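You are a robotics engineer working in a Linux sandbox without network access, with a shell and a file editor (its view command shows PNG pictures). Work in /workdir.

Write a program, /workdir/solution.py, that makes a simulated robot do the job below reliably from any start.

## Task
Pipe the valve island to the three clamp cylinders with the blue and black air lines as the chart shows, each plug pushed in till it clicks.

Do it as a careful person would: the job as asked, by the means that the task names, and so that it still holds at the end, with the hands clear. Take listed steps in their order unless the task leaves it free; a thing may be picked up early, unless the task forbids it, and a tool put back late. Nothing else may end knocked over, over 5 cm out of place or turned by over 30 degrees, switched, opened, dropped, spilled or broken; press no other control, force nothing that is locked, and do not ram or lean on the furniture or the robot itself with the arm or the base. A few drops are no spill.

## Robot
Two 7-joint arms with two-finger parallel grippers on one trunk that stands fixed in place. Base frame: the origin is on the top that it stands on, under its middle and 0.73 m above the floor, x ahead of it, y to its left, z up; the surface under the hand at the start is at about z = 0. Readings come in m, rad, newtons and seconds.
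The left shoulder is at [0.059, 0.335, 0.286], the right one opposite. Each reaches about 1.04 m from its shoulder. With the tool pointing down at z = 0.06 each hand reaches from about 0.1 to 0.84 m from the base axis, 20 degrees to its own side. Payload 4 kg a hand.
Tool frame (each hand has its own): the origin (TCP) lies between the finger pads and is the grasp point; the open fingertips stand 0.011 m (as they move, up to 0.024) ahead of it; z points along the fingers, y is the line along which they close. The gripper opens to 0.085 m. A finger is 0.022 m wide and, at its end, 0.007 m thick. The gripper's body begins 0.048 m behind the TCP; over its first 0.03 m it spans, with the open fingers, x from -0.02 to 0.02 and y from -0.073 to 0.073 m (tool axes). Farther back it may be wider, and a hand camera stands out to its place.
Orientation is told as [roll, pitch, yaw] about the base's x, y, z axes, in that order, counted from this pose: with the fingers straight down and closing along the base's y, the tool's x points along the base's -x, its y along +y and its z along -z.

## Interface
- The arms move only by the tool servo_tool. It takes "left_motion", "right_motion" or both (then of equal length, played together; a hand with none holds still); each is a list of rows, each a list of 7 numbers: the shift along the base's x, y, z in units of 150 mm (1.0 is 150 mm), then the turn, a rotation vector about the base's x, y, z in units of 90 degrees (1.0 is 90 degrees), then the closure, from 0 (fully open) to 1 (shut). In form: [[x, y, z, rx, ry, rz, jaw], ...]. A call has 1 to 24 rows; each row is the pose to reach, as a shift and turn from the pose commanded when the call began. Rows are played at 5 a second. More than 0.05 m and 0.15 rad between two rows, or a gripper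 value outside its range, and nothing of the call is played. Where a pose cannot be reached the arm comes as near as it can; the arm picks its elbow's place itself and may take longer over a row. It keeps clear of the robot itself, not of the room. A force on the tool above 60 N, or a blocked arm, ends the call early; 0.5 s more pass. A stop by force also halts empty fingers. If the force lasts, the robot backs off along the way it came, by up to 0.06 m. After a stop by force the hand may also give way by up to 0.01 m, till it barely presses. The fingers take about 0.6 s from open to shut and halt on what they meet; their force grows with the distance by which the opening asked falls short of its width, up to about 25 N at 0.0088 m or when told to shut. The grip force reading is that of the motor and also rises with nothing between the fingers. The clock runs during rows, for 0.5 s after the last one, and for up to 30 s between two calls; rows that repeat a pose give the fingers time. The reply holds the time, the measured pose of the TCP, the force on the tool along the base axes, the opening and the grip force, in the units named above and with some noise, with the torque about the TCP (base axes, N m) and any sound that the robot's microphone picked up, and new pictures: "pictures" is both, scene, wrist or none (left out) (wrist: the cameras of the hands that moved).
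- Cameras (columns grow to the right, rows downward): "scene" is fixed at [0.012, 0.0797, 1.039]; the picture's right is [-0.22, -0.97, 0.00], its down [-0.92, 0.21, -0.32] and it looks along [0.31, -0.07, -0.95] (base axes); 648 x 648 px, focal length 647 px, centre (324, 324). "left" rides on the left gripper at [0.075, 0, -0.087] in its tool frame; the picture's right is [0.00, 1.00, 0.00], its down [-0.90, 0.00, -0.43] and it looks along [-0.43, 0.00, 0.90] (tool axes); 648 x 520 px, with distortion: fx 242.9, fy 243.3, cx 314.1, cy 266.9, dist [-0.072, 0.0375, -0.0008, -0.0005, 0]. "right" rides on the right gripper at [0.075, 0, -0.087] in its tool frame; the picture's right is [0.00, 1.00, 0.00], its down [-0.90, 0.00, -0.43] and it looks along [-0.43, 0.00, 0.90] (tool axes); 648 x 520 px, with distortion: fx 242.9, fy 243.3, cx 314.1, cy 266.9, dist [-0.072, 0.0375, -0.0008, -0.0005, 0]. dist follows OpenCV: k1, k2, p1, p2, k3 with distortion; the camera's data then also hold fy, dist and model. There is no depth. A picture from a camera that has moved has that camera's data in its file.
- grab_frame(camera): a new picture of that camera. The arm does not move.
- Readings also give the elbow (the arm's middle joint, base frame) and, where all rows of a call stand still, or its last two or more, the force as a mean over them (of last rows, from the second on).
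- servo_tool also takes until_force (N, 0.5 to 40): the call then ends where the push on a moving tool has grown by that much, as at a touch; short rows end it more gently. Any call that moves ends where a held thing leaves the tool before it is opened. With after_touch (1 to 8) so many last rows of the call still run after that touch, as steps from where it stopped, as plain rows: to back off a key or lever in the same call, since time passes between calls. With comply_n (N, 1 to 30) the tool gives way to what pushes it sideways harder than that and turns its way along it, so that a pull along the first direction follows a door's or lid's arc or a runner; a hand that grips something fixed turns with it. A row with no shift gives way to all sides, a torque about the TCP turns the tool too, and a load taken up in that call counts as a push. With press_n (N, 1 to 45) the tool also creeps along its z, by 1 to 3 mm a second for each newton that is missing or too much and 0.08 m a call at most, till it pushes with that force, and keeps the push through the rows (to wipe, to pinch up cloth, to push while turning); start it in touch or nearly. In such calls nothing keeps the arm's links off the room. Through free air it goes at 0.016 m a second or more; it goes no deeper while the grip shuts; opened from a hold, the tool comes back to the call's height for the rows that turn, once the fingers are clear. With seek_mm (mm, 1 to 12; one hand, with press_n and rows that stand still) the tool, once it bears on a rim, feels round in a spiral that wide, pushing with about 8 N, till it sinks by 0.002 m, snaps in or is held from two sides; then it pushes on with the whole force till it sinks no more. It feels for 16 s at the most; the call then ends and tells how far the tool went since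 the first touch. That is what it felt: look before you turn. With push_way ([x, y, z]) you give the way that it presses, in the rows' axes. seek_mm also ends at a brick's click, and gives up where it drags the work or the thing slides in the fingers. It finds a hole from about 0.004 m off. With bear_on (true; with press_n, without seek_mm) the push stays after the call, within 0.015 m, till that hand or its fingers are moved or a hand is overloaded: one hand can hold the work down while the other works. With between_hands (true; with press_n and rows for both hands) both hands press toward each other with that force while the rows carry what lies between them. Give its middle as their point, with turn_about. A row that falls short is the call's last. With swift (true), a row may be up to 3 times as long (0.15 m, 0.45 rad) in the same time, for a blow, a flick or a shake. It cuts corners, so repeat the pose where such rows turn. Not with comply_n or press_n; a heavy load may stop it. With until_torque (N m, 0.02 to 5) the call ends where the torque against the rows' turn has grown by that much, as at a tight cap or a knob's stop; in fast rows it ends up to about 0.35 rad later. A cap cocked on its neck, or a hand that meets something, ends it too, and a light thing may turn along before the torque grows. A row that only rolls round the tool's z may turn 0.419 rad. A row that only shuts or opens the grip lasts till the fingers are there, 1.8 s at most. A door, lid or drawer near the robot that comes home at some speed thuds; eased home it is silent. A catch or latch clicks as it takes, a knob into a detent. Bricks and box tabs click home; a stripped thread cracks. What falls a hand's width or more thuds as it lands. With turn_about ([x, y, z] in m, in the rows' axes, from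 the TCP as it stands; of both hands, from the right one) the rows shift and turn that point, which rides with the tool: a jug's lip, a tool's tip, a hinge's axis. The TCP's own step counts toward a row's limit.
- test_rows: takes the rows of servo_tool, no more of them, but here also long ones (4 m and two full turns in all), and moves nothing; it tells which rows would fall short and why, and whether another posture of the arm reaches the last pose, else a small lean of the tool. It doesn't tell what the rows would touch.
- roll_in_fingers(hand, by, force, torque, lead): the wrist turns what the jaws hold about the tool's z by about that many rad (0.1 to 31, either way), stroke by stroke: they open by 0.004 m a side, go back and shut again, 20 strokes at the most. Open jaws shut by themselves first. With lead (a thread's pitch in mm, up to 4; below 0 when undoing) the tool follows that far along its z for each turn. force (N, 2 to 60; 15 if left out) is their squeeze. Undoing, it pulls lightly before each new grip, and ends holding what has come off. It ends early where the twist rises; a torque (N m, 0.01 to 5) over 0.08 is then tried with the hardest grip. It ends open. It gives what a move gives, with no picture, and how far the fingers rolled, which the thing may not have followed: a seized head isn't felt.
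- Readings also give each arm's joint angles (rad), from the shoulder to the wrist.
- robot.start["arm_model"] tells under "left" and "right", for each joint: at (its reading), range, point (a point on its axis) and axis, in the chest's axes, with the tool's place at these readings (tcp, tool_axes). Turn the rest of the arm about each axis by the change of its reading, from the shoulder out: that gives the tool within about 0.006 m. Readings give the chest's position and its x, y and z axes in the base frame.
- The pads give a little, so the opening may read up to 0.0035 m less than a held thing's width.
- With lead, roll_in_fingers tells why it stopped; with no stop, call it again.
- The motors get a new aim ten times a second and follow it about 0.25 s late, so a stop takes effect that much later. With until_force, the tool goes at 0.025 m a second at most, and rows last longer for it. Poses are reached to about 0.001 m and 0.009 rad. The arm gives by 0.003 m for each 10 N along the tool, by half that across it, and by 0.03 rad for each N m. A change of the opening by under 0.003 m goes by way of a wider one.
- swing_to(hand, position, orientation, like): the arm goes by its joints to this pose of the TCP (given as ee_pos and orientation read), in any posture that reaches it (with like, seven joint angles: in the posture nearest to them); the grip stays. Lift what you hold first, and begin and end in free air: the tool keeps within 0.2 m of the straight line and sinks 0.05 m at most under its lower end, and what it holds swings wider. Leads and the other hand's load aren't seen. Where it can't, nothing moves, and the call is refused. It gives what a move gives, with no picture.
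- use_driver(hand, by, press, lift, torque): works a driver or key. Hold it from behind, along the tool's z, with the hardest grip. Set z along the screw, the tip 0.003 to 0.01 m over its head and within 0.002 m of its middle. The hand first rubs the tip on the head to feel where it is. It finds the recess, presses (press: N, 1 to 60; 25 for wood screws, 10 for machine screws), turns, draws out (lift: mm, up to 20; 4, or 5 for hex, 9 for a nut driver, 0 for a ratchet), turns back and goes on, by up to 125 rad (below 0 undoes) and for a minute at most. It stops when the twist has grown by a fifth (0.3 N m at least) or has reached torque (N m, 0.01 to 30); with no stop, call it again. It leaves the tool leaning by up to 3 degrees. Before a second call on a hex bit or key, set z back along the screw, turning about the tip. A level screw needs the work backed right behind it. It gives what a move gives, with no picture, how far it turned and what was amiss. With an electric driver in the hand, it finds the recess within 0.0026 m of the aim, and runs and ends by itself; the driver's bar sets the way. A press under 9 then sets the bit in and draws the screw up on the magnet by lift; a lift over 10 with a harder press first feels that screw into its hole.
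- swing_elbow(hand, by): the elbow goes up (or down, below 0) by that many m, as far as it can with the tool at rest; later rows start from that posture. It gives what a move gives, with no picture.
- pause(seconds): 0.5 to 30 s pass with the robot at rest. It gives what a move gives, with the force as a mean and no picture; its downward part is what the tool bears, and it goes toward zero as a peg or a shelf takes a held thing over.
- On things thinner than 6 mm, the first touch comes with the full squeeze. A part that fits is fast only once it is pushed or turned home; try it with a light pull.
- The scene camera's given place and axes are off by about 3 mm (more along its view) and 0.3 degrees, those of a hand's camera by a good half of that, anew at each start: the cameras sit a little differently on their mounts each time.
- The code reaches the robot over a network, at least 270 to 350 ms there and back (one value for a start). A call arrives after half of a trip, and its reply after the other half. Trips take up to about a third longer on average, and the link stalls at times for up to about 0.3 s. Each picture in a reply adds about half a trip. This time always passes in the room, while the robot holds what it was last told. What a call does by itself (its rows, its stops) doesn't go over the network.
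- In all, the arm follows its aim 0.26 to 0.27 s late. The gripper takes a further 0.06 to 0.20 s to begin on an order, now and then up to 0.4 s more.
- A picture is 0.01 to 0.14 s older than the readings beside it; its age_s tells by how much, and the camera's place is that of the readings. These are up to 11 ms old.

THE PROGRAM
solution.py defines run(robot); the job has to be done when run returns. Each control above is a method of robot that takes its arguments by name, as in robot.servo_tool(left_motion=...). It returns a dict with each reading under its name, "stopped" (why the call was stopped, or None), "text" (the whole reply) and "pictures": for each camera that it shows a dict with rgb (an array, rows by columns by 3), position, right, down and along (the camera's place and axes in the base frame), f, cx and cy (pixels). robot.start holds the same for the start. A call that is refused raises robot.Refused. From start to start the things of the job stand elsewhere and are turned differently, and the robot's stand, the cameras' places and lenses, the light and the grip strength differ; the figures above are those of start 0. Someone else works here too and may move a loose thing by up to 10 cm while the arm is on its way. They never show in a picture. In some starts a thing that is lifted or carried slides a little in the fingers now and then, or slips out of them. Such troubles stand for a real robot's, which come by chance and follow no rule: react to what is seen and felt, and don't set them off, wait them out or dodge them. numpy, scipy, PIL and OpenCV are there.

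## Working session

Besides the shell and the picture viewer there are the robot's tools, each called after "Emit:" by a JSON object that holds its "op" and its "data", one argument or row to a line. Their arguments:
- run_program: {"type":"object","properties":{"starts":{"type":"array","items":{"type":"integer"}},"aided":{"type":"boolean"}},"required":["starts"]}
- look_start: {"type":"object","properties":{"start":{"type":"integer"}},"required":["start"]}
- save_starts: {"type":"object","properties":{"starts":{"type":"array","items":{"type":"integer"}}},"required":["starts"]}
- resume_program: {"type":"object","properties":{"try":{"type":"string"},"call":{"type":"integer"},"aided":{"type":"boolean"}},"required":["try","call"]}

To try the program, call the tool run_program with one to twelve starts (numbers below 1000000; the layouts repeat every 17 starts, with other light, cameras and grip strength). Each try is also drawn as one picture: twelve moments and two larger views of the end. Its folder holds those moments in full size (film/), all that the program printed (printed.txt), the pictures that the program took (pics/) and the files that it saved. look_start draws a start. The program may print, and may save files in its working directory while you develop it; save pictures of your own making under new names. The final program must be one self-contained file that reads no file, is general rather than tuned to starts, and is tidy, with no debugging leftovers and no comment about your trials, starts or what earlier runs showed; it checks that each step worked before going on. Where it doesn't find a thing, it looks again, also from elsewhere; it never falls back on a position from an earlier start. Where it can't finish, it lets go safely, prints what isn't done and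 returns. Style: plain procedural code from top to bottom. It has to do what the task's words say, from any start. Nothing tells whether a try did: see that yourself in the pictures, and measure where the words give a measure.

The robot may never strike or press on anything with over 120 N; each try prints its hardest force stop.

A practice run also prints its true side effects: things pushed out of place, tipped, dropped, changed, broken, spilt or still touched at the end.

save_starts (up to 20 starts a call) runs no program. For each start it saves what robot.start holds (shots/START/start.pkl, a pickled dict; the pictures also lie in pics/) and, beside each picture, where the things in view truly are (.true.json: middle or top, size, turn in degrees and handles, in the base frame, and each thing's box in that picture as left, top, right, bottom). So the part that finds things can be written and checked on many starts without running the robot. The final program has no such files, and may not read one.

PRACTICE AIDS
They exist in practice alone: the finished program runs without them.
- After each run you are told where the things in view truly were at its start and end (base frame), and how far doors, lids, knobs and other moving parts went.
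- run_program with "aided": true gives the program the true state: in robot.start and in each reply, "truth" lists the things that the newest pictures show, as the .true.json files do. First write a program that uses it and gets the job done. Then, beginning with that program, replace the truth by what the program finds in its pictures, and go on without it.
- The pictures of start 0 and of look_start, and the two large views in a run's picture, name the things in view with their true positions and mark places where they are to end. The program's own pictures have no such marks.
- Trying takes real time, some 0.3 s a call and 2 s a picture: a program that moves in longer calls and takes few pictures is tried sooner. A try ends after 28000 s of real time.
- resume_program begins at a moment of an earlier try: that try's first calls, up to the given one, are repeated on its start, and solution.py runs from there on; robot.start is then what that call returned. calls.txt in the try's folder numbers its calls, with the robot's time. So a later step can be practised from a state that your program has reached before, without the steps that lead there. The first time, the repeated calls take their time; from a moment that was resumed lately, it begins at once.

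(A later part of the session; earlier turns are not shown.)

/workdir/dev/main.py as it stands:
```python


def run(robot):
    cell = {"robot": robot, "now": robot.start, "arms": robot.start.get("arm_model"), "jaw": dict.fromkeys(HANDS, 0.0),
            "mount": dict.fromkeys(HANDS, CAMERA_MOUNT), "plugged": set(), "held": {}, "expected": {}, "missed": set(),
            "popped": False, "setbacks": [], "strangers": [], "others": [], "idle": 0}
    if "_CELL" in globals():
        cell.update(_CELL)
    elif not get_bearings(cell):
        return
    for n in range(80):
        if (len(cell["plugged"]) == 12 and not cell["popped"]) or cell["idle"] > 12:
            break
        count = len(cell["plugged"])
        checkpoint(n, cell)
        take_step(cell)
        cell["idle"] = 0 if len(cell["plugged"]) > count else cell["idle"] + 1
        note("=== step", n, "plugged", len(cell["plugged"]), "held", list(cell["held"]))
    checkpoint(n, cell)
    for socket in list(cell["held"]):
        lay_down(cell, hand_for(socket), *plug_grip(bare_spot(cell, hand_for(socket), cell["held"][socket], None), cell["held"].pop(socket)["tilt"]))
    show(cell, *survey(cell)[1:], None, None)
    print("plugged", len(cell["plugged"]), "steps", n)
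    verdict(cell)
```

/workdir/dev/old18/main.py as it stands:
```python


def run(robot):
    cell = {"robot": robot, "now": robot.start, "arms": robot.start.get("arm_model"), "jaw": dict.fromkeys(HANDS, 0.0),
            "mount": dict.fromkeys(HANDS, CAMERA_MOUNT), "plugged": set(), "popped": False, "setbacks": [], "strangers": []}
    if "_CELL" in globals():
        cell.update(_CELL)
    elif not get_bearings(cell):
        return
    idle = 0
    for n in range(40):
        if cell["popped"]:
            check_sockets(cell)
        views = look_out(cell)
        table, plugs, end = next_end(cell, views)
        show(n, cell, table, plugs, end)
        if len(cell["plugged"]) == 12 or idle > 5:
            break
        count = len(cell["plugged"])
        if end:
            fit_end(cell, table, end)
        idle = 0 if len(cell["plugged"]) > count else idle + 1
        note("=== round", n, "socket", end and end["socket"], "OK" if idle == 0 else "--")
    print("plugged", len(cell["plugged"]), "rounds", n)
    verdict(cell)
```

View /workdir/v/a.png

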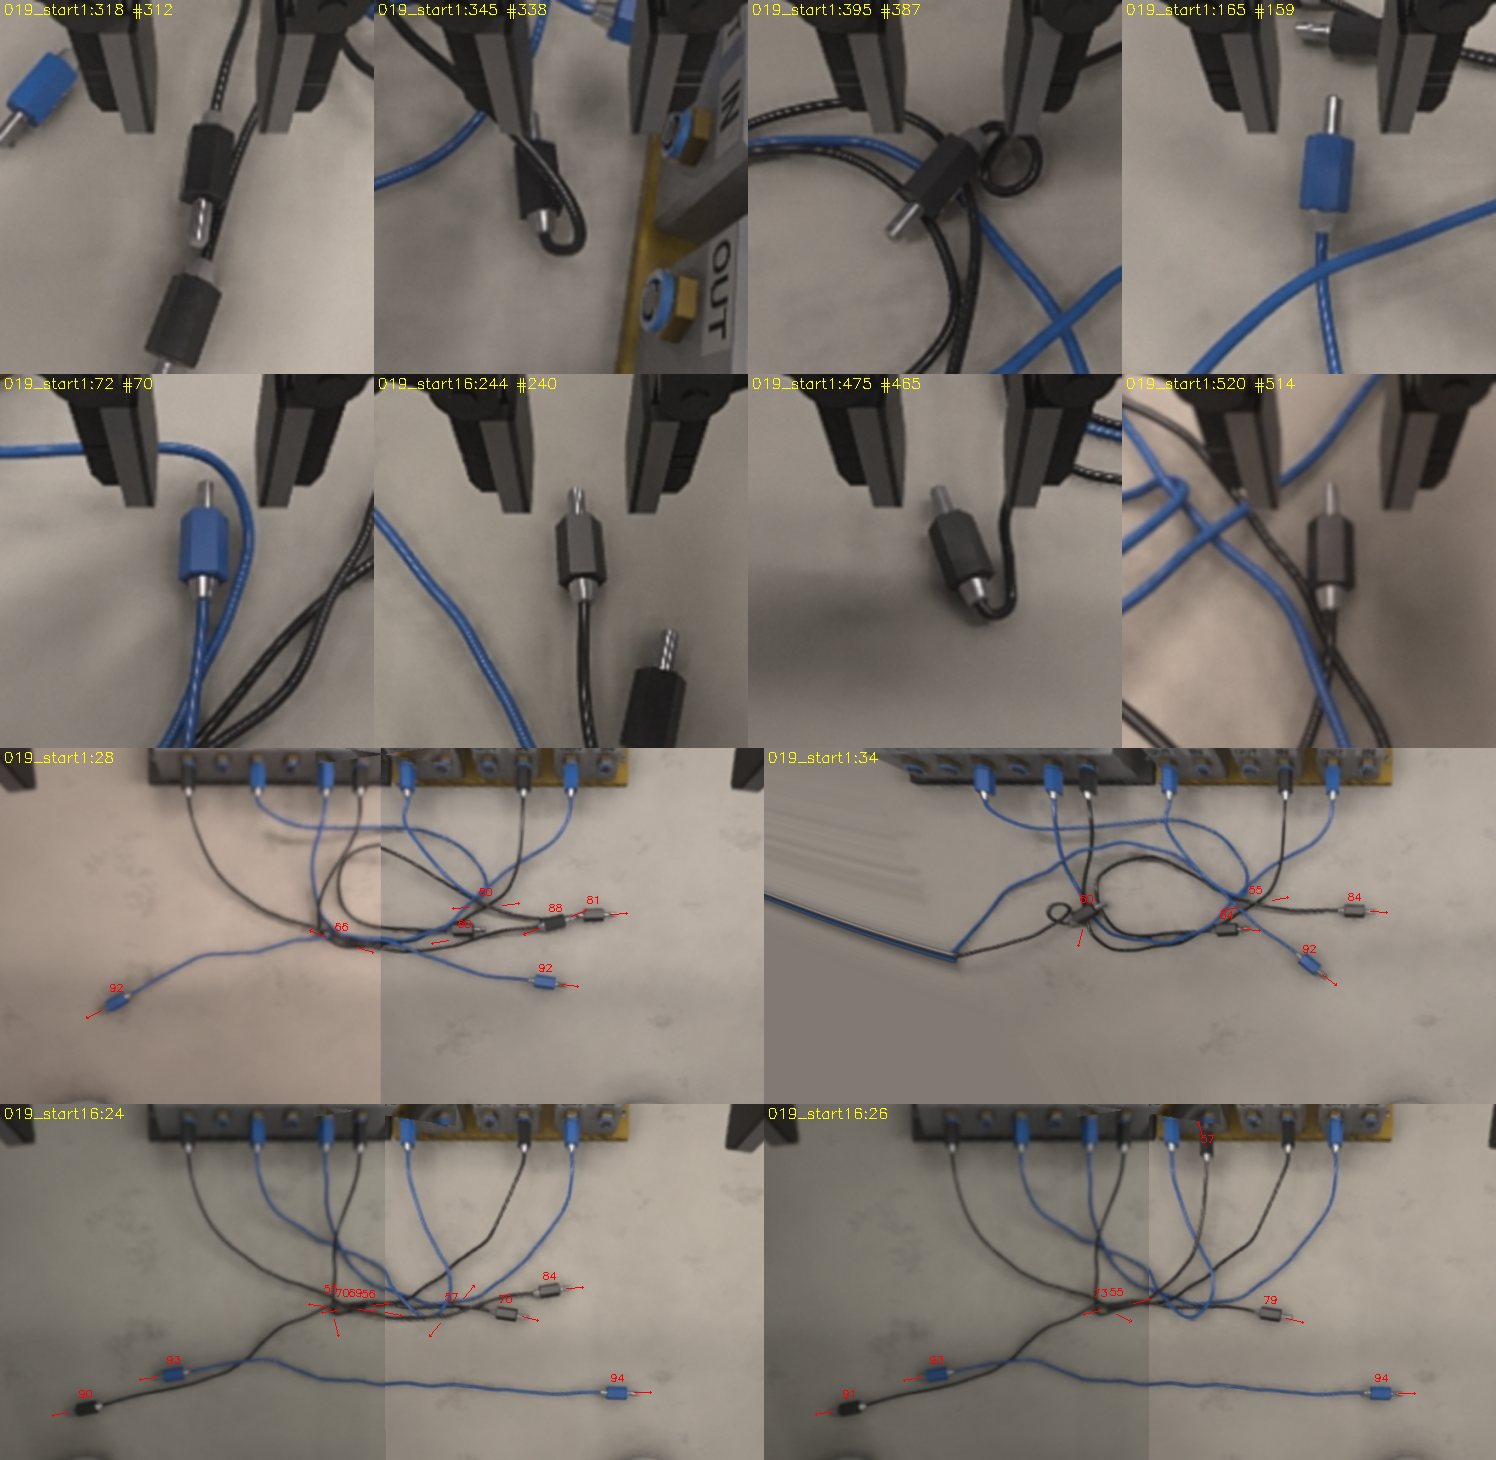

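```bash
cd /workdir; ls dev runs; wc -l dev/p[1-8]_*.py dev/main.py dev/debug.py; cat dev/build.sh; cat dev/p1_core.py dev/p2_table.py
```

```text
dev:
all_plugs.pkl
base.py
brief.sh
build.sh
cam.py
closeups.py
d0.py
d1.py
d2.py
d3.py
d4.py
d5.py
d6.py
debug.py
e1.py
e2.py
e3.py
ev1.py
ev10.py
ev2.py
ev3.py
ev4.py
ev5.py
ev6.py
ev7.py
ev8.py
ev9.py
grips.py
held.py
lib.py
main.py
mkdata.py
mont.py
old17
old18
old_p5.txt
p1_core.py
p2_table.py
p3_unit.py
p4_arms.py
p5_pick.py
p6_plug.py
p7_plan.py
probe1.py
rings.py
topv.py
x1.py
x2.py
x3.py
x4.py

runs:
002_start0
003_start0
004_start0
005_start0
006_start0
006_start1
006_start2
006_start3
006_start4
006_start5
006_start6
006_start7
006_start8
007_start0
008_start10
008_start11
008_start12
008_start13
008_start14
008_start15
008_start16
008_start4
008_start8
008_start9
009_start14
009_start3
010_start14
010_start3
011_start0
012_start0
013_start0
014_start0
015_start0
016_start0
017_start0
017_start1
017_start3
017_start7
018_start0
018_start1
018_start16
018_start3
018_start6
018_start8
019_start0
019_start1
019_start14
019_start16
020_start14
  132 dev/p1_core.py
  149 dev/p2_table.py
  105 dev/p3_unit.py
  140 dev/p4_arms.py
  200 dev/p5_pick.py
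  134 dev/p6_plug.py
  171 dev/p7_plan.py
   24 dev/main.py
   59 dev/debug.py
 1114 total
#!/bin/bash
# usage: build.sh main.py [cell.pkl]
cd /workdir
cat dev/p[1-8]_*.py $1 dev/debug.py > solution.py
if [ -n "$2" ]; then python3 - "$2" >> solution.py <<'PY'
import sys,pickle
print("_CELL = _pk.loads(%r)" % open(sys.argv[1],'rb').read())
PY
fi
python3 -m py_compile solution.py && wc -l solution.py
import itertools

import cv2
import numpy as np
from scipy.spatial.transform import Rotation

HANDS = ("left", "right")
SIDE, OTHER = {"left": 1.0, "right": -1.0}, {"left": "right", "right": "left"}
DOWN = np.diag([-1.0, 1.0, -1.0])
UP = np.array([0.0, 0.0, 1.0])
OPEN, PLUG_OPENING, HOVER = 0.085, 0.024, 0.055
CAMERA_MOUNT = np.array([0.075, 0.0, -0.0875])
SHOULDER, WRIST = np.array([0.06, 0.335, 0.286]), 0.31

# A plug: hex body, a stem in front and a ferrule behind. Its place is the middle of the body.
BODY_HALF, BODY_RADIUS, BODY_FLAT = 0.0125, 0.008, 0.007
STEM_END, FERRULE_END = 0.0255, 0.0195
GRIP_BACK = 0.0035  # gripped this far behind its middle, it clicks before the fingers meet the socket
FAINT_FIT, PLAIN_FIT = 0.45, 0.68
LINE_LENGTH, TRACE_STEP = 0.495, 0.005
COLOURS = ("blue", "black")

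# The unit, measured from the mouths of its sockets (x) and the middle of cylinder B (y).
SOCKET_Z, RING_RADIUS = 0.042, 0.0063
CAP_Z, CAP_BACK = 0.099, 0.019
CHART_FOOT, CHART_LEAN = 0.026, np.radians(30)
SOCKET_Y = {str(n + 1): 0.378 - 0.037 * n for n in range(6)}
SOCKET_Y.update({f"{name} {port}": y + dy for name, y in zip("ABC", (0.087, 0.0, -0.087))
                 for port, dy in (("OUT", 0.0185), ("IN", -0.0185))})
UNIT_ENDS = (-0.137, 0.426)
BEFORE, ABOVE = np.array([-0.021, 0, 0]), np.array([-0.033, 0, 0.05])  # the way to a socket, from the seated plug

RANDOM = np.random.default_rng(0)


# ---------------------------------------------------------------- geometry

def heading(yaw):
    return np.stack([np.cos(yaw), np.sin(yaw)], axis=-1)


def wrap(angle):
    return (angle + np.pi) % (2 * np.pi) - np.pi


def tool_axes(yaw=0.0, tilt=0.0, lean=0.0):
    """Fingers down, the camera on the side opposite to yaw. The wrist tilts to the camera's side and leans to its right."""
    return Rotation.from_euler("yxz", [-tilt, lean, yaw]).as_matrix() @ DOWN


def tool_pose(reply, hand):
    return np.array(reply[hand + "_ee_pos"]), Rotation.from_euler("xyz", reply[hand + "_orientation"]).as_matrix() @ DOWN


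def refine(score, start, spread, rounds=9):
    """Maximises score, which rates many parameter rows at once, with a shrinking cloud of samples."""
    best, spread = np.array(start, float), np.array(spread, float)
    for _ in range(rounds):
        cloud = best + spread * RANDOM.uniform(-1, 1, (240, len(best)))
        cloud[0] = best
        best = cloud[np.argsort(score(cloud))[-4:]].mean(axis=0)
        spread = spread * 0.62
    return best, float(score(best[None])[0])


def project(view, points):
    local = (np.asarray(points) - view["position"]) @ view["axes"].T
    depth = np.maximum(local[..., 2], 1e-3)
    x, y = local[..., 0] / depth, local[..., 1] / depth
    k1, k2, p1, p2, k3 = view["dist"]
    r2 = x * x + y * y
    gain = 1 + r2 * (k1 + r2 * (k2 + r2 * k3))
    u = x * gain + 2 * p1 * x * y + p2 * (r2 + 2 * x * x)
    v = y * gain + p1 * (r2 + 2 * y * y) + 2 * p2 * x * y
    return np.stack([view["cx"] + view["f"] * u, view["cy"] + view["fy"] * v], axis=-1)


def sample(image, pixels):
    """Bilinear samples of image at an array (n, m, 2) of (column, row)."""
    return cv2.remap(image, pixels.astype(np.float32), None, cv2.INTER_LINEAR, borderMode=cv2.BORDER_REPLICATE)


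def make_view(reply, hand, mount):
    picture = reply["pictures"][hand]
    tcp, turn = tool_pose(reply, hand)
    return {"rgb": picture["rgb"].astype(np.float32), "tcp": tcp, "turn": turn, "position": tcp + turn @ mount,
            "axes": np.array([picture["right"], picture["down"], picture["along"]]),
            "f": picture["f"], "fy": picture.get("fy", picture["f"]), "cx": picture["cx"], "cy": picture["cy"],
            "dist": picture.get("dist", np.zeros(5)), "gap": reply[hand + "_finger_gap"]}


def finger_reach(gap):
    """How far the fingertips stand ahead of the TCP at this opening."""
    return np.sqrt(0.0571 ** 2 - (gap / 2 - 0.0049) ** 2) - 0.0326


def in_sight(view, pixels):
    """Which pixels lie inside the picture and beside the gripper."""
    half, tip = view["gap"] / 2, finger_reach(view["gap"])
    marks = np.array([[0.012, half, tip], [-0.011, half - 0.002, tip], [-0.011, half, tip - 0.035], [0, 0, tip]])
    near, far, root, middle = project(view, view["tcp"] + marks @ view["turn"].T)
    column, row = pixels[..., 0], pixels[..., 1]
    between = (np.abs(column - middle[0]) < far[0] - middle[0]) & (row < root[1])
    return (column > 1) & (column < view["rgb"].shape[1] - 2) & (row > 1) & ((row < near[1] - 2) | between)


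def edge_points(edges, count=8, offset=0.0005):
    """Points just inside and just outside straight edges, each given as (from, to, outward)."""
    start, end, outward = np.array(edges, float).transpose(1, 0, 2)[:, :, None]
    on = start + (end - start) * np.linspace(0, 1, count)[:, None]
    return (on - offset * outward).reshape(-1, 3), (on + offset * outward).reshape(-1, 3)


def fit_mount(views):
    """The camera's place on the hand, from the outline of the open fingertips in some of its pictures."""
    view = views[-1]
    bright = np.log(cv2.GaussianBlur(np.max([v["rgb"].mean(axis=2) for v in views], axis=0), (0, 0), 0.8) + 20)
    half, edges = view["gap"] / 2, []
    for s in (-1, 1):
        edges += [([0.0085, s * (half + 0.001), 0.011], [0.0085, s * (half + 0.006), 0.011], [0.6, 0, 0.8]),
                  ([0.0085, s * (half + 0.001), 0.011], [0.0085, s * (half + 0.006), 0.011], [0.6, 0, 0.8]),
                  ([0.006, s * half, 0.011], [-0.006, s * half, 0.011], [0, -s, 0]),
                  ([-0.0107, s * half, 0.005], [-0.0107, s * half, -0.018], [0, -s, 0])]
    inside, outside = edge_points(edges)

    def score(mounts):
        seen = [sample(bright, project(view, view["position"] + (points - mounts[:, None]) @ view["turn"].T))
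                for points in (inside, outside)]
        return np.tanh(3 * (seen[1] - seen[0])).mean(axis=1) + 2 * (seen[1] - seen[0]).mean(axis=1)

    tries = [refine(score, CAMERA_MOUNT, [0.005, 0.005, 0.006], 11) for _ in range(4)]
    return max(tries, key=lambda t: t[1])[0]


# ---------------------------------------------------------------- the table from above

def top_view(views, xs, ys, height):
    """The views redrawn on a level plane at 1 mm a cell: rows run along x, columns along y.

    Each layer holds the colours, the cells in sight, and how much farther they are than from the nearest camera."""
    x, y = np.meshgrid(np.arange(xs[0], xs[1], 0.001), np.arange(ys[0], ys[1], 0.001), indexing="ij")
    points = np.stack([x, y, np.full_like(x, height)], axis=-1)
    layers = []
    for view in views:
        pixels = project(view, points)
        seen = in_sight(view, pixels)
        layers.append((sample(view["rgb"], pixels), seen, np.linalg.norm(points - view["position"], axis=-1) + ~seen))
    nearest = np.min([distance for _, _, distance in layers], axis=0)
    return x, y, [(rgb, seen, distance - nearest) for rgb, seen, distance in layers]


def off_table(cell, x, y):
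    """Where the unit, the wall, the arms' feet and the post stand."""
    across = y - cell["unit"][1]
    unit = (x > cell["unit"][0]) & (across > UNIT_ENDS[0] - 0.004) & (across < UNIT_ENDS[1] + 0.004)
    feet = np.hypot(x - SHOULDER[0], np.abs(y) - SHOULDER[1]) < 0.056
    return unit | feet | (y > cell["wall"] - 0.012) | ((x < 0.105) & (np.abs(y) < 0.06))


def disc(width):
    return cv2.getStructuringElement(cv2.MORPH_ELLIPSE, (width, width))


def rate_cells(rgb, seen):
    """How dark, blue and black each cell is against the table around it, and how like a tube of each colour."""
    filled = cv2.blur(rgb * seen[..., None], (91, 91)) / (cv2.blur(seen.astype(np.float32), (91, 91))[..., None] + 1e-4)
    rgb = np.where(seen[..., None], rgb, filled).clip(0, 255)
    closed = cv2.morphologyEx(cv2.GaussianBlur(rgb, (0, 0), 1.5), cv2.MORPH_CLOSE, np.ones((21, 21), np.uint8))
    ratio = rgb / (np.maximum(cv2.blur(closed, (7, 7)), cv2.medianBlur(rgb.astype(np.uint8), 51)) + 1)
    dark = seen * (1 - ratio[..., 0]).clip(0, 1)
    tint = 1.5 * (ratio[..., 2] - ratio[..., 0]).clip(0, 1)
    maps = {"dark": dark, "blue": np.minimum(dark, tint), "black": (dark - tint).clip(0, 1)}
    thin = dark - 0.7 * cv2.morphologyEx(dark, cv2.MORPH_OPEN, disc(15))
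    for colour in COLOURS:
        maps[colour + " tube"] = cv2.GaussianBlur((np.minimum(maps[colour], thin) / 0.35).clip(0, 1), (0, 0), 0.8)
    return maps


def map_table(cell, views, xs, ys, height=BODY_FLAT):
    """Maps of the table from the nearest view. Tubes come from both views where they meet, so that a raised one has no gap."""
    x, y, layers = top_view(views, xs, ys, height)
    table = {"origin": np.array([xs[0], ys[0]])}
    for rgb, seen, farther in layers:
        for name, values in rate_cells(rgb, seen & ~off_table(cell, x, y)).items():
            table[name] = np.maximum(table.get(name, 0), values * (farther <= (0.07 if "tube" in name else 0)))
    return table


def read_map(table, layer, points):
    """Values of a map at an array (n, m, 2) of places (x, y)."""
    return sample(table[layer], ((points - table["origin"]) / 0.001)[..., ::-1])


def patch(along, across):
    """A grid of (along, across) offsets given in mm, mirrored about the axis."""
    return np.array([(a, s * c) for s in (-1, 1) for a in along for c in across]) / 1000


def around(poses, offsets):
    """The offsets set out from each pose (x, y, yaw)."""
    ahead, left = heading(poses[:, 2:3]), heading(poses[:, 2:3] + np.pi / 2)
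    return poses[:, None, :2] + ahead * offsets[:, :1] + left * offsets[:, 1:]


def fit_plug(table, colour, place):
    """The pose of a plug's body near place, and how like a plug it is. Its top may glare, so its outline counts."""
    side, end = np.linspace(-10, 10, 8), np.linspace(-6, 6, 8)
    outlines = [np.vstack([patch(side, [width]), patch(end, [length])[:, ::-1]]) for width, length in ((6, 10.5), (10.5, 16))]

    def score(poses):
        inner, outer = [read_map(table, colour, around(poses, outline)) for outline in outlines]
        sides, ends = np.tanh((inner - outer) / 0.2).reshape(-1, 2, 2, 8).mean(axis=3).transpose(1, 0, 2)
        solid = np.sort(np.minimum(inner / 0.35, 1), axis=1)
        return (0.18 * sides.mean(axis=1) + 0.14 * sides.min(axis=1) + 0.21 * ends.mean(axis=1) + 0.1 * ends.min(axis=1)
                + 0.1 * solid.mean(axis=1) + 0.15 * solid[:, :4].mean(axis=1) + 0.13 * (inner - outer).mean(axis=1))

    shifts = np.linspace(-0.0075, 0.0075, 7)
    first = np.stack(np.meshgrid(place[0] + shifts, place[1] + shifts, np.arange(0, np.pi, np.pi / 12)), axis=-1).reshape(-1, 3)
    return refine(score, first[np.argmax(score(first))], [0.003, 0.003, 0.25], 6)


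def tail_strength(table, colour, pose):
    """How plainly a tube leaves the ferrule at the back of this pose."""
    bends, shifts = np.meshgrid(np.linspace(-14, 14, 15), np.linspace(-0.002, 0.002, 3))
    back = np.r_[np.arange(0.021, 0.026, 0.001), np.arange(0.026, 0.05, 0.003)]
    sideways = shifts.reshape(-1, 1) + bends.reshape(-1, 1) * (back - 0.012) ** 2
    offsets = np.stack([-np.broadcast_to(back, sideways.shape), sideways], axis=-1).reshape(-1, 2)
    values = read_map(table, colour + " tube", around(pose[None], offsets)).reshape(sideways.shape)
    return float((values.mean(axis=1) - 0.006 * np.abs(bends.ravel())).max())


def find_plugs(table):
    """The plugs that lie on the table, each with its colour, place and the yaw that its stem points to.

    One with a tube at both ends is listed both ways round."""
    bodies = []
    for colour in COLOURS:
        solid = cv2.morphologyEx(cv2.blur(table[colour], (3, 3)), cv2.MORPH_CLOSE, disc(11))
        core = cv2.GaussianBlur(cv2.erode(solid, disc(11)), (0, 0), 3)
        for _ in range(60):
            row, column = np.unravel_index(np.argmax(core), core.shape)
            if core[row, column] < 0.07:
                break
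            cv2.circle(core, (int(column), int(row)), 10, 0, -1)
            bodies.append((colour, *fit_plug(table, colour, table["origin"] + 0.001 * np.array([row, column]))))
    plugs = []
    for colour, pose, fit in sorted(bodies, key=lambda body: -body[2]):
        if fit > FAINT_FIT and all(np.linalg.norm(pose[:2] - plug["place"]) > 0.0135 for plug in plugs):
            tails = {yaw: tail_strength(table, colour, np.r_[pose[:2], yaw]) for yaw in (wrap(pose[2]), wrap(pose[2] + np.pi))}
            plugs += [{"colour": colour, "place": pose[:2], "yaw": yaw, "fit": fit}
                      for yaw, tail in tails.items() if tail > max(tails.values()) - 0.3]
    return plugs


def tail_of(plug):
    return plug["place"] - FERRULE_END * heading(plug["yaw"])


def trace(table, colour, start, yaw, plugs):
    """Follows a tube for a line's length by beam search.

    Gives (score, path, plug), best first: the best way to each of the plugs, and the best way that ends at none."""
    paths, yaws, scores = start[None, None], np.array([yaw]), np.zeros(1)
    turns = np.linspace(-0.48, 0.48, 9)
    ends = [(-np.inf, None, plug) for plug in plugs + [None]]
    for length in np.arange(TRACE_STEP, LINE_LENGTH + 0.07, TRACE_STEP):
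        ahead = yaws[:, None] + turns
        tips = paths[:, -1:] + TRACE_STEP * heading(ahead)
        totals = (scores[:, None] + read_map(table, colour + " tube", tips) - 1 - 5 * turns ** 2).ravel()
        order = np.argsort(-totals)
        bins = np.round(np.column_stack([tips.reshape(-1, 2) / 0.002, ahead.ravel() / 0.2])) @ [1e6, 1e3, 1]
        keep = order[np.sort(np.unique(bins[order], return_index=True)[1])[:700]]
        paths = np.concatenate([paths[keep // len(turns)], tips.reshape(-1, 1, 2)[keep]], axis=1)
        yaws, scores = ahead.ravel()[keep], totals[keep]
        for n, (best, _, plug) in enumerate(ends if length > LINE_LENGTH - 0.09 else []):
            miss = 10 if plug is None else (np.linalg.norm(paths[:, -1] - tail_of(plug), axis=1) / 0.003
                                            + 2 * wrap(yaws - plug["yaw"]) ** 2)
            ratings = scores - miss - ((length - LINE_LENGTH) / 0.02) ** 2
            if ratings.max() > best:
                ends[n] = (ratings.max(), paths[np.argmax(ratings)], plug)
    return sorted(ends, key=lambda end: -end[0])
```

```bash
cd /workdir; cat dev/p4_arms.py dev/p5_pick.py
```

```text
# ---------------------------------------------------------------- room for the arms

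def hand_outline(gap):
    """Points on the gripper and the wrist, and last six on the camera, in the tool frame."""
    half, tip = gap / 2, finger_reach(gap)
    profile = np.array([(0.011, half + 0.0075, tip), (0.011, half + 0.0075, tip - 0.035), (0.0135, half + 0.031, tip - 0.051),
                        (0.014, 0.064 + half / 5, -0.066), (0.04, 0.045, -0.085), (0.05, 0.05, -0.14), (0.05, 0.05, -0.3)])
    corners = np.linspace(profile[:-1], profile[1:], 4).reshape(-1, 3)
    camera = np.array([(0.102, 0.026, -0.085), (0.055, 0.026, -0.07), (0.11, 0.026, -0.11)])
    return np.vstack([corners * (x, y, 1) for x in (-1, 0, 1) for y in (-1, 1)] + [camera, camera * (1, -1, 1)])


def clearance(cell, points):
    """The least distance from each set of points to the unit, its plugs, the chart, the wall and the robot's feet."""
    x, y = cell["unit"]
    boxes = [((x, y - 0.115, 0.033), (1, y + 0.388, 0.051)),
             ((x + 0.004, y + UNIT_ENDS[0], -1), (1, y + UNIT_ENDS[1], 0.008)),
             ((x + 0.009, y - 0.126, -1), (1, y + 0.41, 0.088)),
             ((x + CAP_BACK, y - 0.121, -1), (1, y + 0.121, CAP_Z)),
             ((-1, cell["wall"], -1), (1, 2, 2)), ((-1, -0.06, -1), (0.105, 0.06, 0.08)), ((-1, -0.06, -1), (0.07, 0.1, 2))]
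    boxes += [((x + CHART_FOOT + z * np.tan(CHART_LEAN), y - 0.095, -1), (1, y + 0.34, z + 0.03))
              for z in np.arange(0.05, 0.31, 0.03)]
    boxes += [(socket_place(cell, socket) - (0.033, 0.008, 0.008), socket_place(cell, socket) + (0, 0.008, 0.008))
              for socket in cell["plugged"]]
    low, high = np.array(boxes).transpose(1, 0, 2)
    outside = np.maximum(low - points[..., None, :], points[..., None, :] - high)
    to_boxes = np.linalg.norm(outside.clip(0), axis=-1) + outside.max(axis=-1).clip(None, 0)
    to_feet = np.hypot(points[..., 0] - SHOULDER[0], np.abs(points[..., 1]) - SHOULDER[1]) - 0.055
    return np.minimum(to_boxes.min(axis=-1), to_feet).min(axis=-1)


def has_room(cell, hand, place, axes, gap, margin=0.003):
    """Whether the hand fits there and the wrist is neither too near its shoulder nor too far."""
    if not 0.254 < np.linalg.norm(place - WRIST * axes[:, 2] - SHOULDER * (1, SIDE[hand], 1)) < 0.7:
        return False
    outline = place + hand_outline(gap) @ axes.T
    return outline[-6:, 2].min() > 0.018 and clearance(cell, outline) > margin


def arm_frames(cell, hand, angles):
    """For rows of joint angles: a point on each joint, each joint's axis, the TCP and the tool's axes."""
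    model = cell["arms"][hand]
    turn, shift = np.tile(np.eye(3), (len(angles), 1, 1)), np.tile(cell["now"]["chest position"], (len(angles), 1))
    points, spins = [], []
    for angle, at, axis, point in zip(angles.T, model["at"], np.array(model["axis"]), np.array(model["point"])):
        points.append(turn @ point + shift)
        spins.append(turn @ axis)
        turn = turn @ Rotation.from_rotvec(np.outer(angle - at, axis)).as_matrix()
        shift = points[-1] - turn @ point
    return np.stack(points, axis=1), np.stack(spins, axis=1), turn @ model["tcp"] + shift, turn @ np.transpose(model["tool_axes"])


def postures(cell, hand, place, axes):
    """Joint angles that put the tool there, the most comfortable first."""
    now = np.array(cell["now"][hand + "_joint angles"])
    angles = RANDOM.uniform([-1.5, 0, -1.5, 1, -1, 0.5, -3], [1.5, 1, 1.5, 2.3, 1, 1.6, 3], (90, 7))
    angles[:10] = now + RANDOM.normal(0, 0.1, (10, 7))
    for _ in range(22):
        points, spins, tcp, turn = arm_frames(cell, hand, angles)
        miss = np.hstack([place - tcp, 0.3 * Rotation.from_matrix(axes @ turn.transpose(0, 2, 1)).as_rotvec()])
        effect = np.concatenate([np.cross(spins, tcp[:, None] - points), 0.3 * spins], axis=2)
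        step = (effect @ np.linalg.solve(effect.transpose(0, 2, 1) @ effect + 1e-4 * np.eye(6), miss[..., None]))[..., 0]
        angles = wrap(angles + step / np.maximum(1, 2 * np.abs(step).max(axis=1, keepdims=True)))
    low, high = np.transpose(cell["arms"][hand]["range"])
    margin, elbow = np.minimum(angles - low, high - angles), points[:, 3]
    usable = (np.linalg.norm(miss, axis=1) < 0.001) & (margin.min(axis=1) > 0.04) & (elbow[:, 2] > 0.45)
    usable &= (elbow[:, 1] < cell["wall"] - 0.085) & (SIDE[hand] * elbow[:, 1] > 0.03)
    cost = (8 * ((0.4 - margin).clip(0) ** 2).sum(axis=1) + 0.1 * np.abs(angles - now).sum(axis=1) - 3 * elbow[:, 2]
            + 6 * (elbow[:, 1] - cell["wall"] + 0.14).clip(0) + 3 * (0.2 - SIDE[hand] * elbow[:, 1]).clip(0))
    return [angles[n] for n in np.argsort(cost) if usable[n]]


def swing_is_clear(cell, hand, posture):
    """Whether the hand and the elbow stay clear while the joints go evenly to this posture."""
    way = np.linspace(cell["now"][hand + "_joint angles"], posture, 16)
    points, _, tcp, turn = arm_frames(cell, hand, way)
    outline = tcp[:, None] + hand_outline(cell["now"][hand + "_finger_gap"]) @ turn.transpose(0, 2, 1)
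    room, elbow = clearance(cell, outline), points[:, 3, 1]
    return (room.min() > min(0.03, room[0] - 0.002, room[-1] - 0.002) and tcp[:, 2].min() > min(tcp[[0, -1], 2]) - 0.02
            and elbow.max() < max(cell["wall"] - 0.075, elbow[0] + 0.002))


# ---------------------------------------------------------------- moves

def call(cell, control, **arguments):
    """Runs one of the robot's controls; True if it went through."""
    try:
        cell["now"] = getattr(cell["robot"], control)(**arguments)
    except cell["robot"].Refused:
        return False
    cell["popped"] |= heard(cell, "pop")
    return not cell["now"]["stopped"]


def heard(cell, sound):
    return sound in str(cell["now"].get("heard"))


def tcp_of(cell, hand):
    return tool_pose(cell["now"], hand)[0]


def slide(cell, hand, place=None, axes=None, gap=None, step=0.03, rest=0, **options):
    """Moves the tool in a straight line and the fingers to an opening; True if nothing stopped it."""
    if gap is not None:
        cell["jaw"][hand] = float(np.clip(1 - gap / OPEN, 0, 1))
    tcp, turn = tool_pose(cell["now"], hand)
    shift = np.zeros(3) if place is None else place - tcp
    spin = np.zeros(3) if axes is None else Rotation.from_matrix(axes @ turn.T).as_rotvec()
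    count = int(np.clip(np.ceil(max(np.linalg.norm(shift) / step, np.linalg.norm(spin) / 0.13)), 1, 24 - rest))
    rows = [[*map(float, np.r_[shift / 0.15, spin / (np.pi / 2)] * n / count), cell["jaw"][hand]] for n in range(1, count + 1)]
    return call(cell, "servo_tool", **{hand + "_motion": rows + rows[-1:] * rest, "pictures": "none", **options})


def swing(cell, hand, place, axes, splits=2):
    """Takes the tool to a pose in free air by the joints, in a posture of our choosing; True if it got there."""
    options = postures(cell, hand, place, axes)
    orientation = Rotation.from_matrix(axes @ DOWN).as_euler("xyz").tolist()
    for posture in [p for p in options[:10] if swing_is_clear(cell, hand, p)][:2]:
        if call(cell, "swing_to", hand=hand, position=np.array(place).tolist(), orientation=orientation, like=posture.tolist()):
            return True
    if not options or not splits:
        return False
    halfway = (np.array(cell["now"][hand + "_joint angles"]) + options[0]) / 2
    middle = (tcp_of(cell, hand) + place) / 2
    middle = np.array([np.clip(middle[0], 0.3, cell["unit"][0] - 0.1), middle[1], middle[2] + 0.02])
    ahead = -arm_frames(cell, hand, halfway[None])[3][0, :, 0]
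    return (swing(cell, hand, middle, tool_axes(np.arctan2(ahead[1], ahead[0])), splits - 1)
            and swing(cell, hand, place, axes, splits - 1))


def look(cell, hands, gap=None):
    """New views from the cameras of these hands, which stand still for it."""
    if gap is not None:
        cell["jaw"].update(dict.fromkeys(hands, 1 - gap / OPEN))
    rows = {hand + "_motion": [[0.0] * 6 + [cell["jaw"][hand]]] for hand in hands}
    call(cell, "servo_tool", pictures="wrist", **rows)
    return [make_view(cell["now"], hand, cell["mount"][hand]) for hand in hands]


def is_free(cell, hand):
    return all(hand_for(socket) != hand for socket in cell["held"])


def stand_by(cell, hand, y):
    """Takes a hand to wait in front of the unit, low if it holds a line."""
    place = np.array([cell["unit"][0] - 0.13, min(y, cell["wall"] - 0.14), 0.36 if is_free(cell, hand) else 0.15])
    if np.linalg.norm(tcp_of(cell, hand) - place) > 0.02:
        swing(cell, hand, place, tool_axes(0.9 * SIDE[hand]))


def make_way(cell, hand, place, axes):
    """Moves the other hand aside if it stands near where this one is to go."""
    inmost = SIDE[hand] * min(SIDE[hand] * place[1], SIDE[hand] * (place[1] - WRIST * axes[1, 2]))
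    if SIDE[hand] * (inmost - tcp_of(cell, OTHER[hand])[1]) < 0.22:
        stand_by(cell, OTHER[hand], inmost - 0.26 * SIDE[hand])


def lookout(cell, hand, shift=0.0):
    """The pose from which a hand's camera sees its half of the table."""
    x, y = cell["unit"] + (-0.17, 0.15 + 0.21 * SIDE[hand]) + shift
    return np.array([x, y, 0.32]), tool_axes(0.14 * SIDE[hand])


def look_out(cell, shift=0.0):
    """Takes the free hands to their lookouts, the one that stands aside last, and gives their views."""
    hands = [hand for hand in HANDS if is_free(cell, hand)]
    for hand in sorted(hands, key=lambda h: SIDE[h] * (tcp_of(cell, h)[1] - cell["unit"][1] - 0.15)):
        place, axes = lookout(cell, hand, shift)
        make_way(cell, hand, place, axes)
        if np.linalg.norm(tcp_of(cell, hand) - place) > 0.005 and not swing(cell, hand, place, axes):
            slide(cell, hand, tcp_of(cell, hand) + 0.06 * UP)
            swing(cell, hand, place, axes)
    return look(cell, hands, OPEN)


# ---------------------------------------------------------------- picking and placing

def plug_grip(plug, tilt=0.0, lean=0.0):
    """The TCP and the tool's axes that put a lying plug between the pads, the fingertips just off the table."""
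    axes = tool_axes(plug["yaw"], tilt, lean)
    ahead, _, up = (tool_axes(plug["yaw"], 0, lean) @ DOWN).T
    height = 0.001 + 0.011 * abs(axes[2, 0]) + 0.0155 * abs(axes[2, 1])
    tips = np.r_[plug["place"], BODY_FLAT] + (0.005 * np.sin(tilt) - GRIP_BACK) * ahead + (height - BODY_FLAT) / up[2] * up
    return tips - finger_reach(0.016) * axes[:, 2], axes


def grip_options(cell, hand, plug, margin=0.003):
    """Yields (awkwardness, tilt, lean) for the grips on a lying plug that this hand has room for, the easiest first.

    Leaning grips hold less well, and one that tilts towards the stem can't be brought to a socket."""
    across = plug["place"][1] - cell["unit"][1]
    if (across > -0.02 if hand == "left" else across < 0.28) and clearance(cell, np.r_[plug["place"], 0][None]) > 0.022 + margin:
        slants = itertools.product(np.radians(range(-40, 41, 5)), np.radians(range(-20, 21, 5)))
        for cost, tilt, lean in sorted((abs(t) + 2.5 * abs(l) + 0.7 * (t < -0.1), t, l) for t, l in slants):
            place, axes = plug_grip(plug, tilt, lean)
            if all(has_room(cell, hand, place + rise * UP, axes, PLUG_OPENING, margin) for rise in (0, HOVER)):
                yield cost, tilt, lean


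def awkwardness(cell, hand, plug, margin=0.003):
    return next(grip_options(cell, hand, plug, margin), [np.inf])[0]


def clutter(table, plug, across=(12, 15, 18)):
    """How much lies this many mm beside a plug, where the fingers go down."""
    beside = read_map(table, "dark", around(np.r_[plug["place"], plug["yaw"]][None], patch(range(-15, 13, 3), across)))
    return float((beside - 0.15).clip(0).mean())


def among(place, places):
    return any(np.linalg.norm(place - other) < 0.02 for other in places)


def setbacks(cell, place, radius=0.03):
    """How often something was tried in vain at this place."""
    return sum(np.linalg.norm(place - earlier) < radius for earlier in cell["setbacks"])


def doubt(plug):
    return 5 * max(0, PLAIN_FIT + 0.04 - plug["fit"])


def let_go(cell, hand):
    """Opens the fingers and draws them up off the plug."""
    slide(cell, hand, gap=PLUG_OPENING + 0.002)
    tcp, turn = tool_pose(cell["now"], hand)
    slide(cell, hand, tcp + 0.08 * (UP - turn[2, 1] * turn[:, 1]))


def holds_plug(cell, hand):
    return 0.0125 < cell["now"][hand + "_finger_gap"] < 0.0185


def hover_over(cell, hand, plug):
    """Takes the hand over a plug, slanted for its easiest grip; True if it got there."""
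    for _, tilt, lean in itertools.islice(grip_options(cell, hand, plug), 12):
        place, axes = plug_grip(plug, tilt, lean)
        if postures(cell, hand, place, axes):
            note("hover", hand, plug["place"], round(np.degrees(plug["yaw"])), "tilt", round(np.degrees(tilt)), "lean", round(np.degrees(lean)))
            make_way(cell, hand, place, axes)
            return swing(cell, hand, place + HOVER * UP, axes)
    return False


def unlikeness(plug, other):
    return np.linalg.norm(plug["place"] - other["place"]) / 0.02 + abs(wrap(plug["yaw"] - other["yaw"]))


def look_closely(cell, hand, plug):
    """The plug as seen from just above it; None if it isn't there."""
    (x, y), views = plug["place"], look(cell, [hand], PLUG_OPENING)
    table = map_table(cell, views, (x - 0.09, x + 0.09), (y - 0.09, y + 0.09))
    near = [p for p in find_plugs(table) if p["colour"] == plug["colour"] and unlikeness(p, plug) + 4 * doubt(p) < 3.5]
    note("close look", [(np.round((p["place"] - plug["place"]) * 1000, 1).tolist(), round(np.degrees(wrap(p["yaw"] - plug["yaw"]))), round(p["fit"], 2), round(clutter(table, p), 3)) for p in near])
    if not near:
        return None
    plug, camera = min(near, key=lambda p: unlikeness(p, plug) + 4 * doubt(p)), views[0]["position"]
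    slant = (plug["place"] - camera[:2]) @ heading(plug["yaw"]) / camera[2]  # seen aslant, the ferrule hides part of the body
    return dict(plug, place=plug["place"] - 0.003 * slant * abs(slant) * heading(plug["yaw"]))


def pick_plug(cell, hand, plug):
    """Takes a plug from the table with its stem pointing away from the camera.

    Gives the grip: its tilt, the plug's place in the tool frame, and where and how it was taken. None if that failed."""
    cell["setbacks"].append(plug["place"])
    for _ in range(2):
        expected, plug = plug, hover_over(cell, hand, plug) and look_closely(cell, hand, plug)
        if not plug or unlikeness(plug, expected) < 1:
            break
    option = plug and next(grip_options(cell, hand, plug), None)
    if not option:
        return None
    place, axes = plug_grip(plug, *option[1:])
    if np.abs(axes - tool_pose(cell["now"], hand)[1]).max() > 0.15:
        swing(cell, hand, place + HOVER * UP, axes)
    if slide(cell, hand, place + 0.014 * UP, axes) and not slide(cell, hand, place, step=0.004, until_force=9):
        slide(cell, hand, tcp_of(cell, hand) + 0.001 * UP)
    if np.linalg.norm(tcp_of(cell, hand) - place) < 0.0055 and slide(cell, hand, gap=0) and holds_plug(cell, hand):
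        tcp, turn = tool_pose(cell["now"], hand)
        hold = (np.r_[plug["place"], BODY_FLAT] - tcp) @ turn * (1, 0, 1)
        note("grip", round(np.degrees(option[1])), round(np.degrees(option[2])), "hold", hold * 1000, "off", (tcp - place) * 1000, cell["now"][hand + "_finger_gap"])
        slide(cell, hand, tcp + 0.07 * UP, step=0.02)
        if holds_plug(cell, hand):
            return {"tilt": option[1], "hold": hold, "plug": plug, "taken": (tcp, turn)}
    note("pick failed", (tcp_of(cell, hand) - place) * 1000, cell["now"][hand + "_finger_gap"])
    let_go(cell, hand)
    return None


def lay_down(cell, hand, place, axes):
    make_way(cell, hand, place, axes)
    if holds_plug(cell, hand) and swing(cell, hand, place + HOVER * UP, axes):
        slide(cell, hand, place + 0.002 * UP, step=0.01, until_force=9)
    let_go(cell, hand)


def beyond_line(cell, anchor, place):
    """How far this place on the table lies outside the reach of a line that hangs from anchor."""
    return np.linalg.norm(np.r_[place, BODY_FLAT] - root_of(cell, anchor)) - LINE_LENGTH - FERRULE_END


def bare_spot(cell, hand, grip, anchor):
    """A bare spot within the line's reach where this hand can lay its plug and grip it afresh and upright."""
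    spots = [(np.inf, grip["plug"])]
    for x, aside in itertools.product(np.arange(0.12, cell["unit"][0] - 0.08, 0.02), np.arange(0, 0.4, 0.02)):
        spot = dict(grip["plug"], place=np.array([x, cell["unit"][1] + 0.15 + SIDE[hand] * aside]), yaw=1.3 * SIDE[hand])
        if (anchor is None or beyond_line(cell, anchor, spot["place"]) < -0.06) and all(
                has_room(cell, hand, *plug_grip(spot, tilt), PLUG_OPENING, 0.015) for tilt in (grip["tilt"], 0, -0.05, 0.05)):
            spots.append((0.5 * x - aside + 0.1 * setbacks(cell, spot["place"]) + 10 * clutter(cell["table"], spot, range(0, 28, 3)), spot))
    return min(spots, key=lambda spot: spot[0])[1]


def tow(cell, table, hand, mate):
    """Draws the held end of a line away so that its far plug slides to where the other hand can grip it.

    Gives that plug as it should lie then. A low pull along the line disturbs the other lines least."""
    goals, span = [], LINE_LENGTH + 2 * FERRULE_END
    for pull, askew in itertools.product((0.04, 0.07, 0.1, 0.14, 0.2, 0.28), np.arange(-1.8, 1.81, 0.15)):
        yaw = askew - SIDE[hand] * np.pi / 2
        spot = dict(mate, place=mate["place"] - pull * heading(yaw), yaw=yaw, fit=FAINT_FIT)
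        cost = (4 * pull + awkwardness(cell, OTHER[hand], spot, 0.015) + 0.5 * setbacks(cell, spot["place"], 0.05)
                + 3 * clutter(table, spot, range(9, 28, 3)))
        for rise in np.arange(0.15, 1.3, 0.15) if cost < np.inf else []:
            goal = np.r_[spot["place"] - span * np.cos(rise) * heading(yaw), 0.025 + span * np.sin(rise)]
            goals.append((cost + 2 * np.linalg.norm(goal - tcp_of(cell, hand)), goal, spot))
    for cost, goal, spot in sorted(goals, key=lambda goal: goal[0]):
        axes, way = tool_axes(spot["yaw"] + np.pi), goal - np.r_[mate["place"], 0.025]
        start = goal - way * (1 - (span - 0.04) / np.linalg.norm(way))
        if all(has_room(cell, hand, p, axes, 0.016, 0.02) for p in (start, goal)) and postures(cell, hand, goal, axes):
            note("tow", mate["place"], "to", spot["place"], round(np.degrees(spot["yaw"])), "cost", cost, "hand", start, goal)
            make_way(cell, hand, start, axes)
            if swing(cell, hand, start, axes):
                slide(cell, hand, goal, step=0.008, until_force=4)
                slide(cell, hand, tcp_of(cell, hand) - 0.05 * way / np.linalg.norm(way))
            return spot
    return mate
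```

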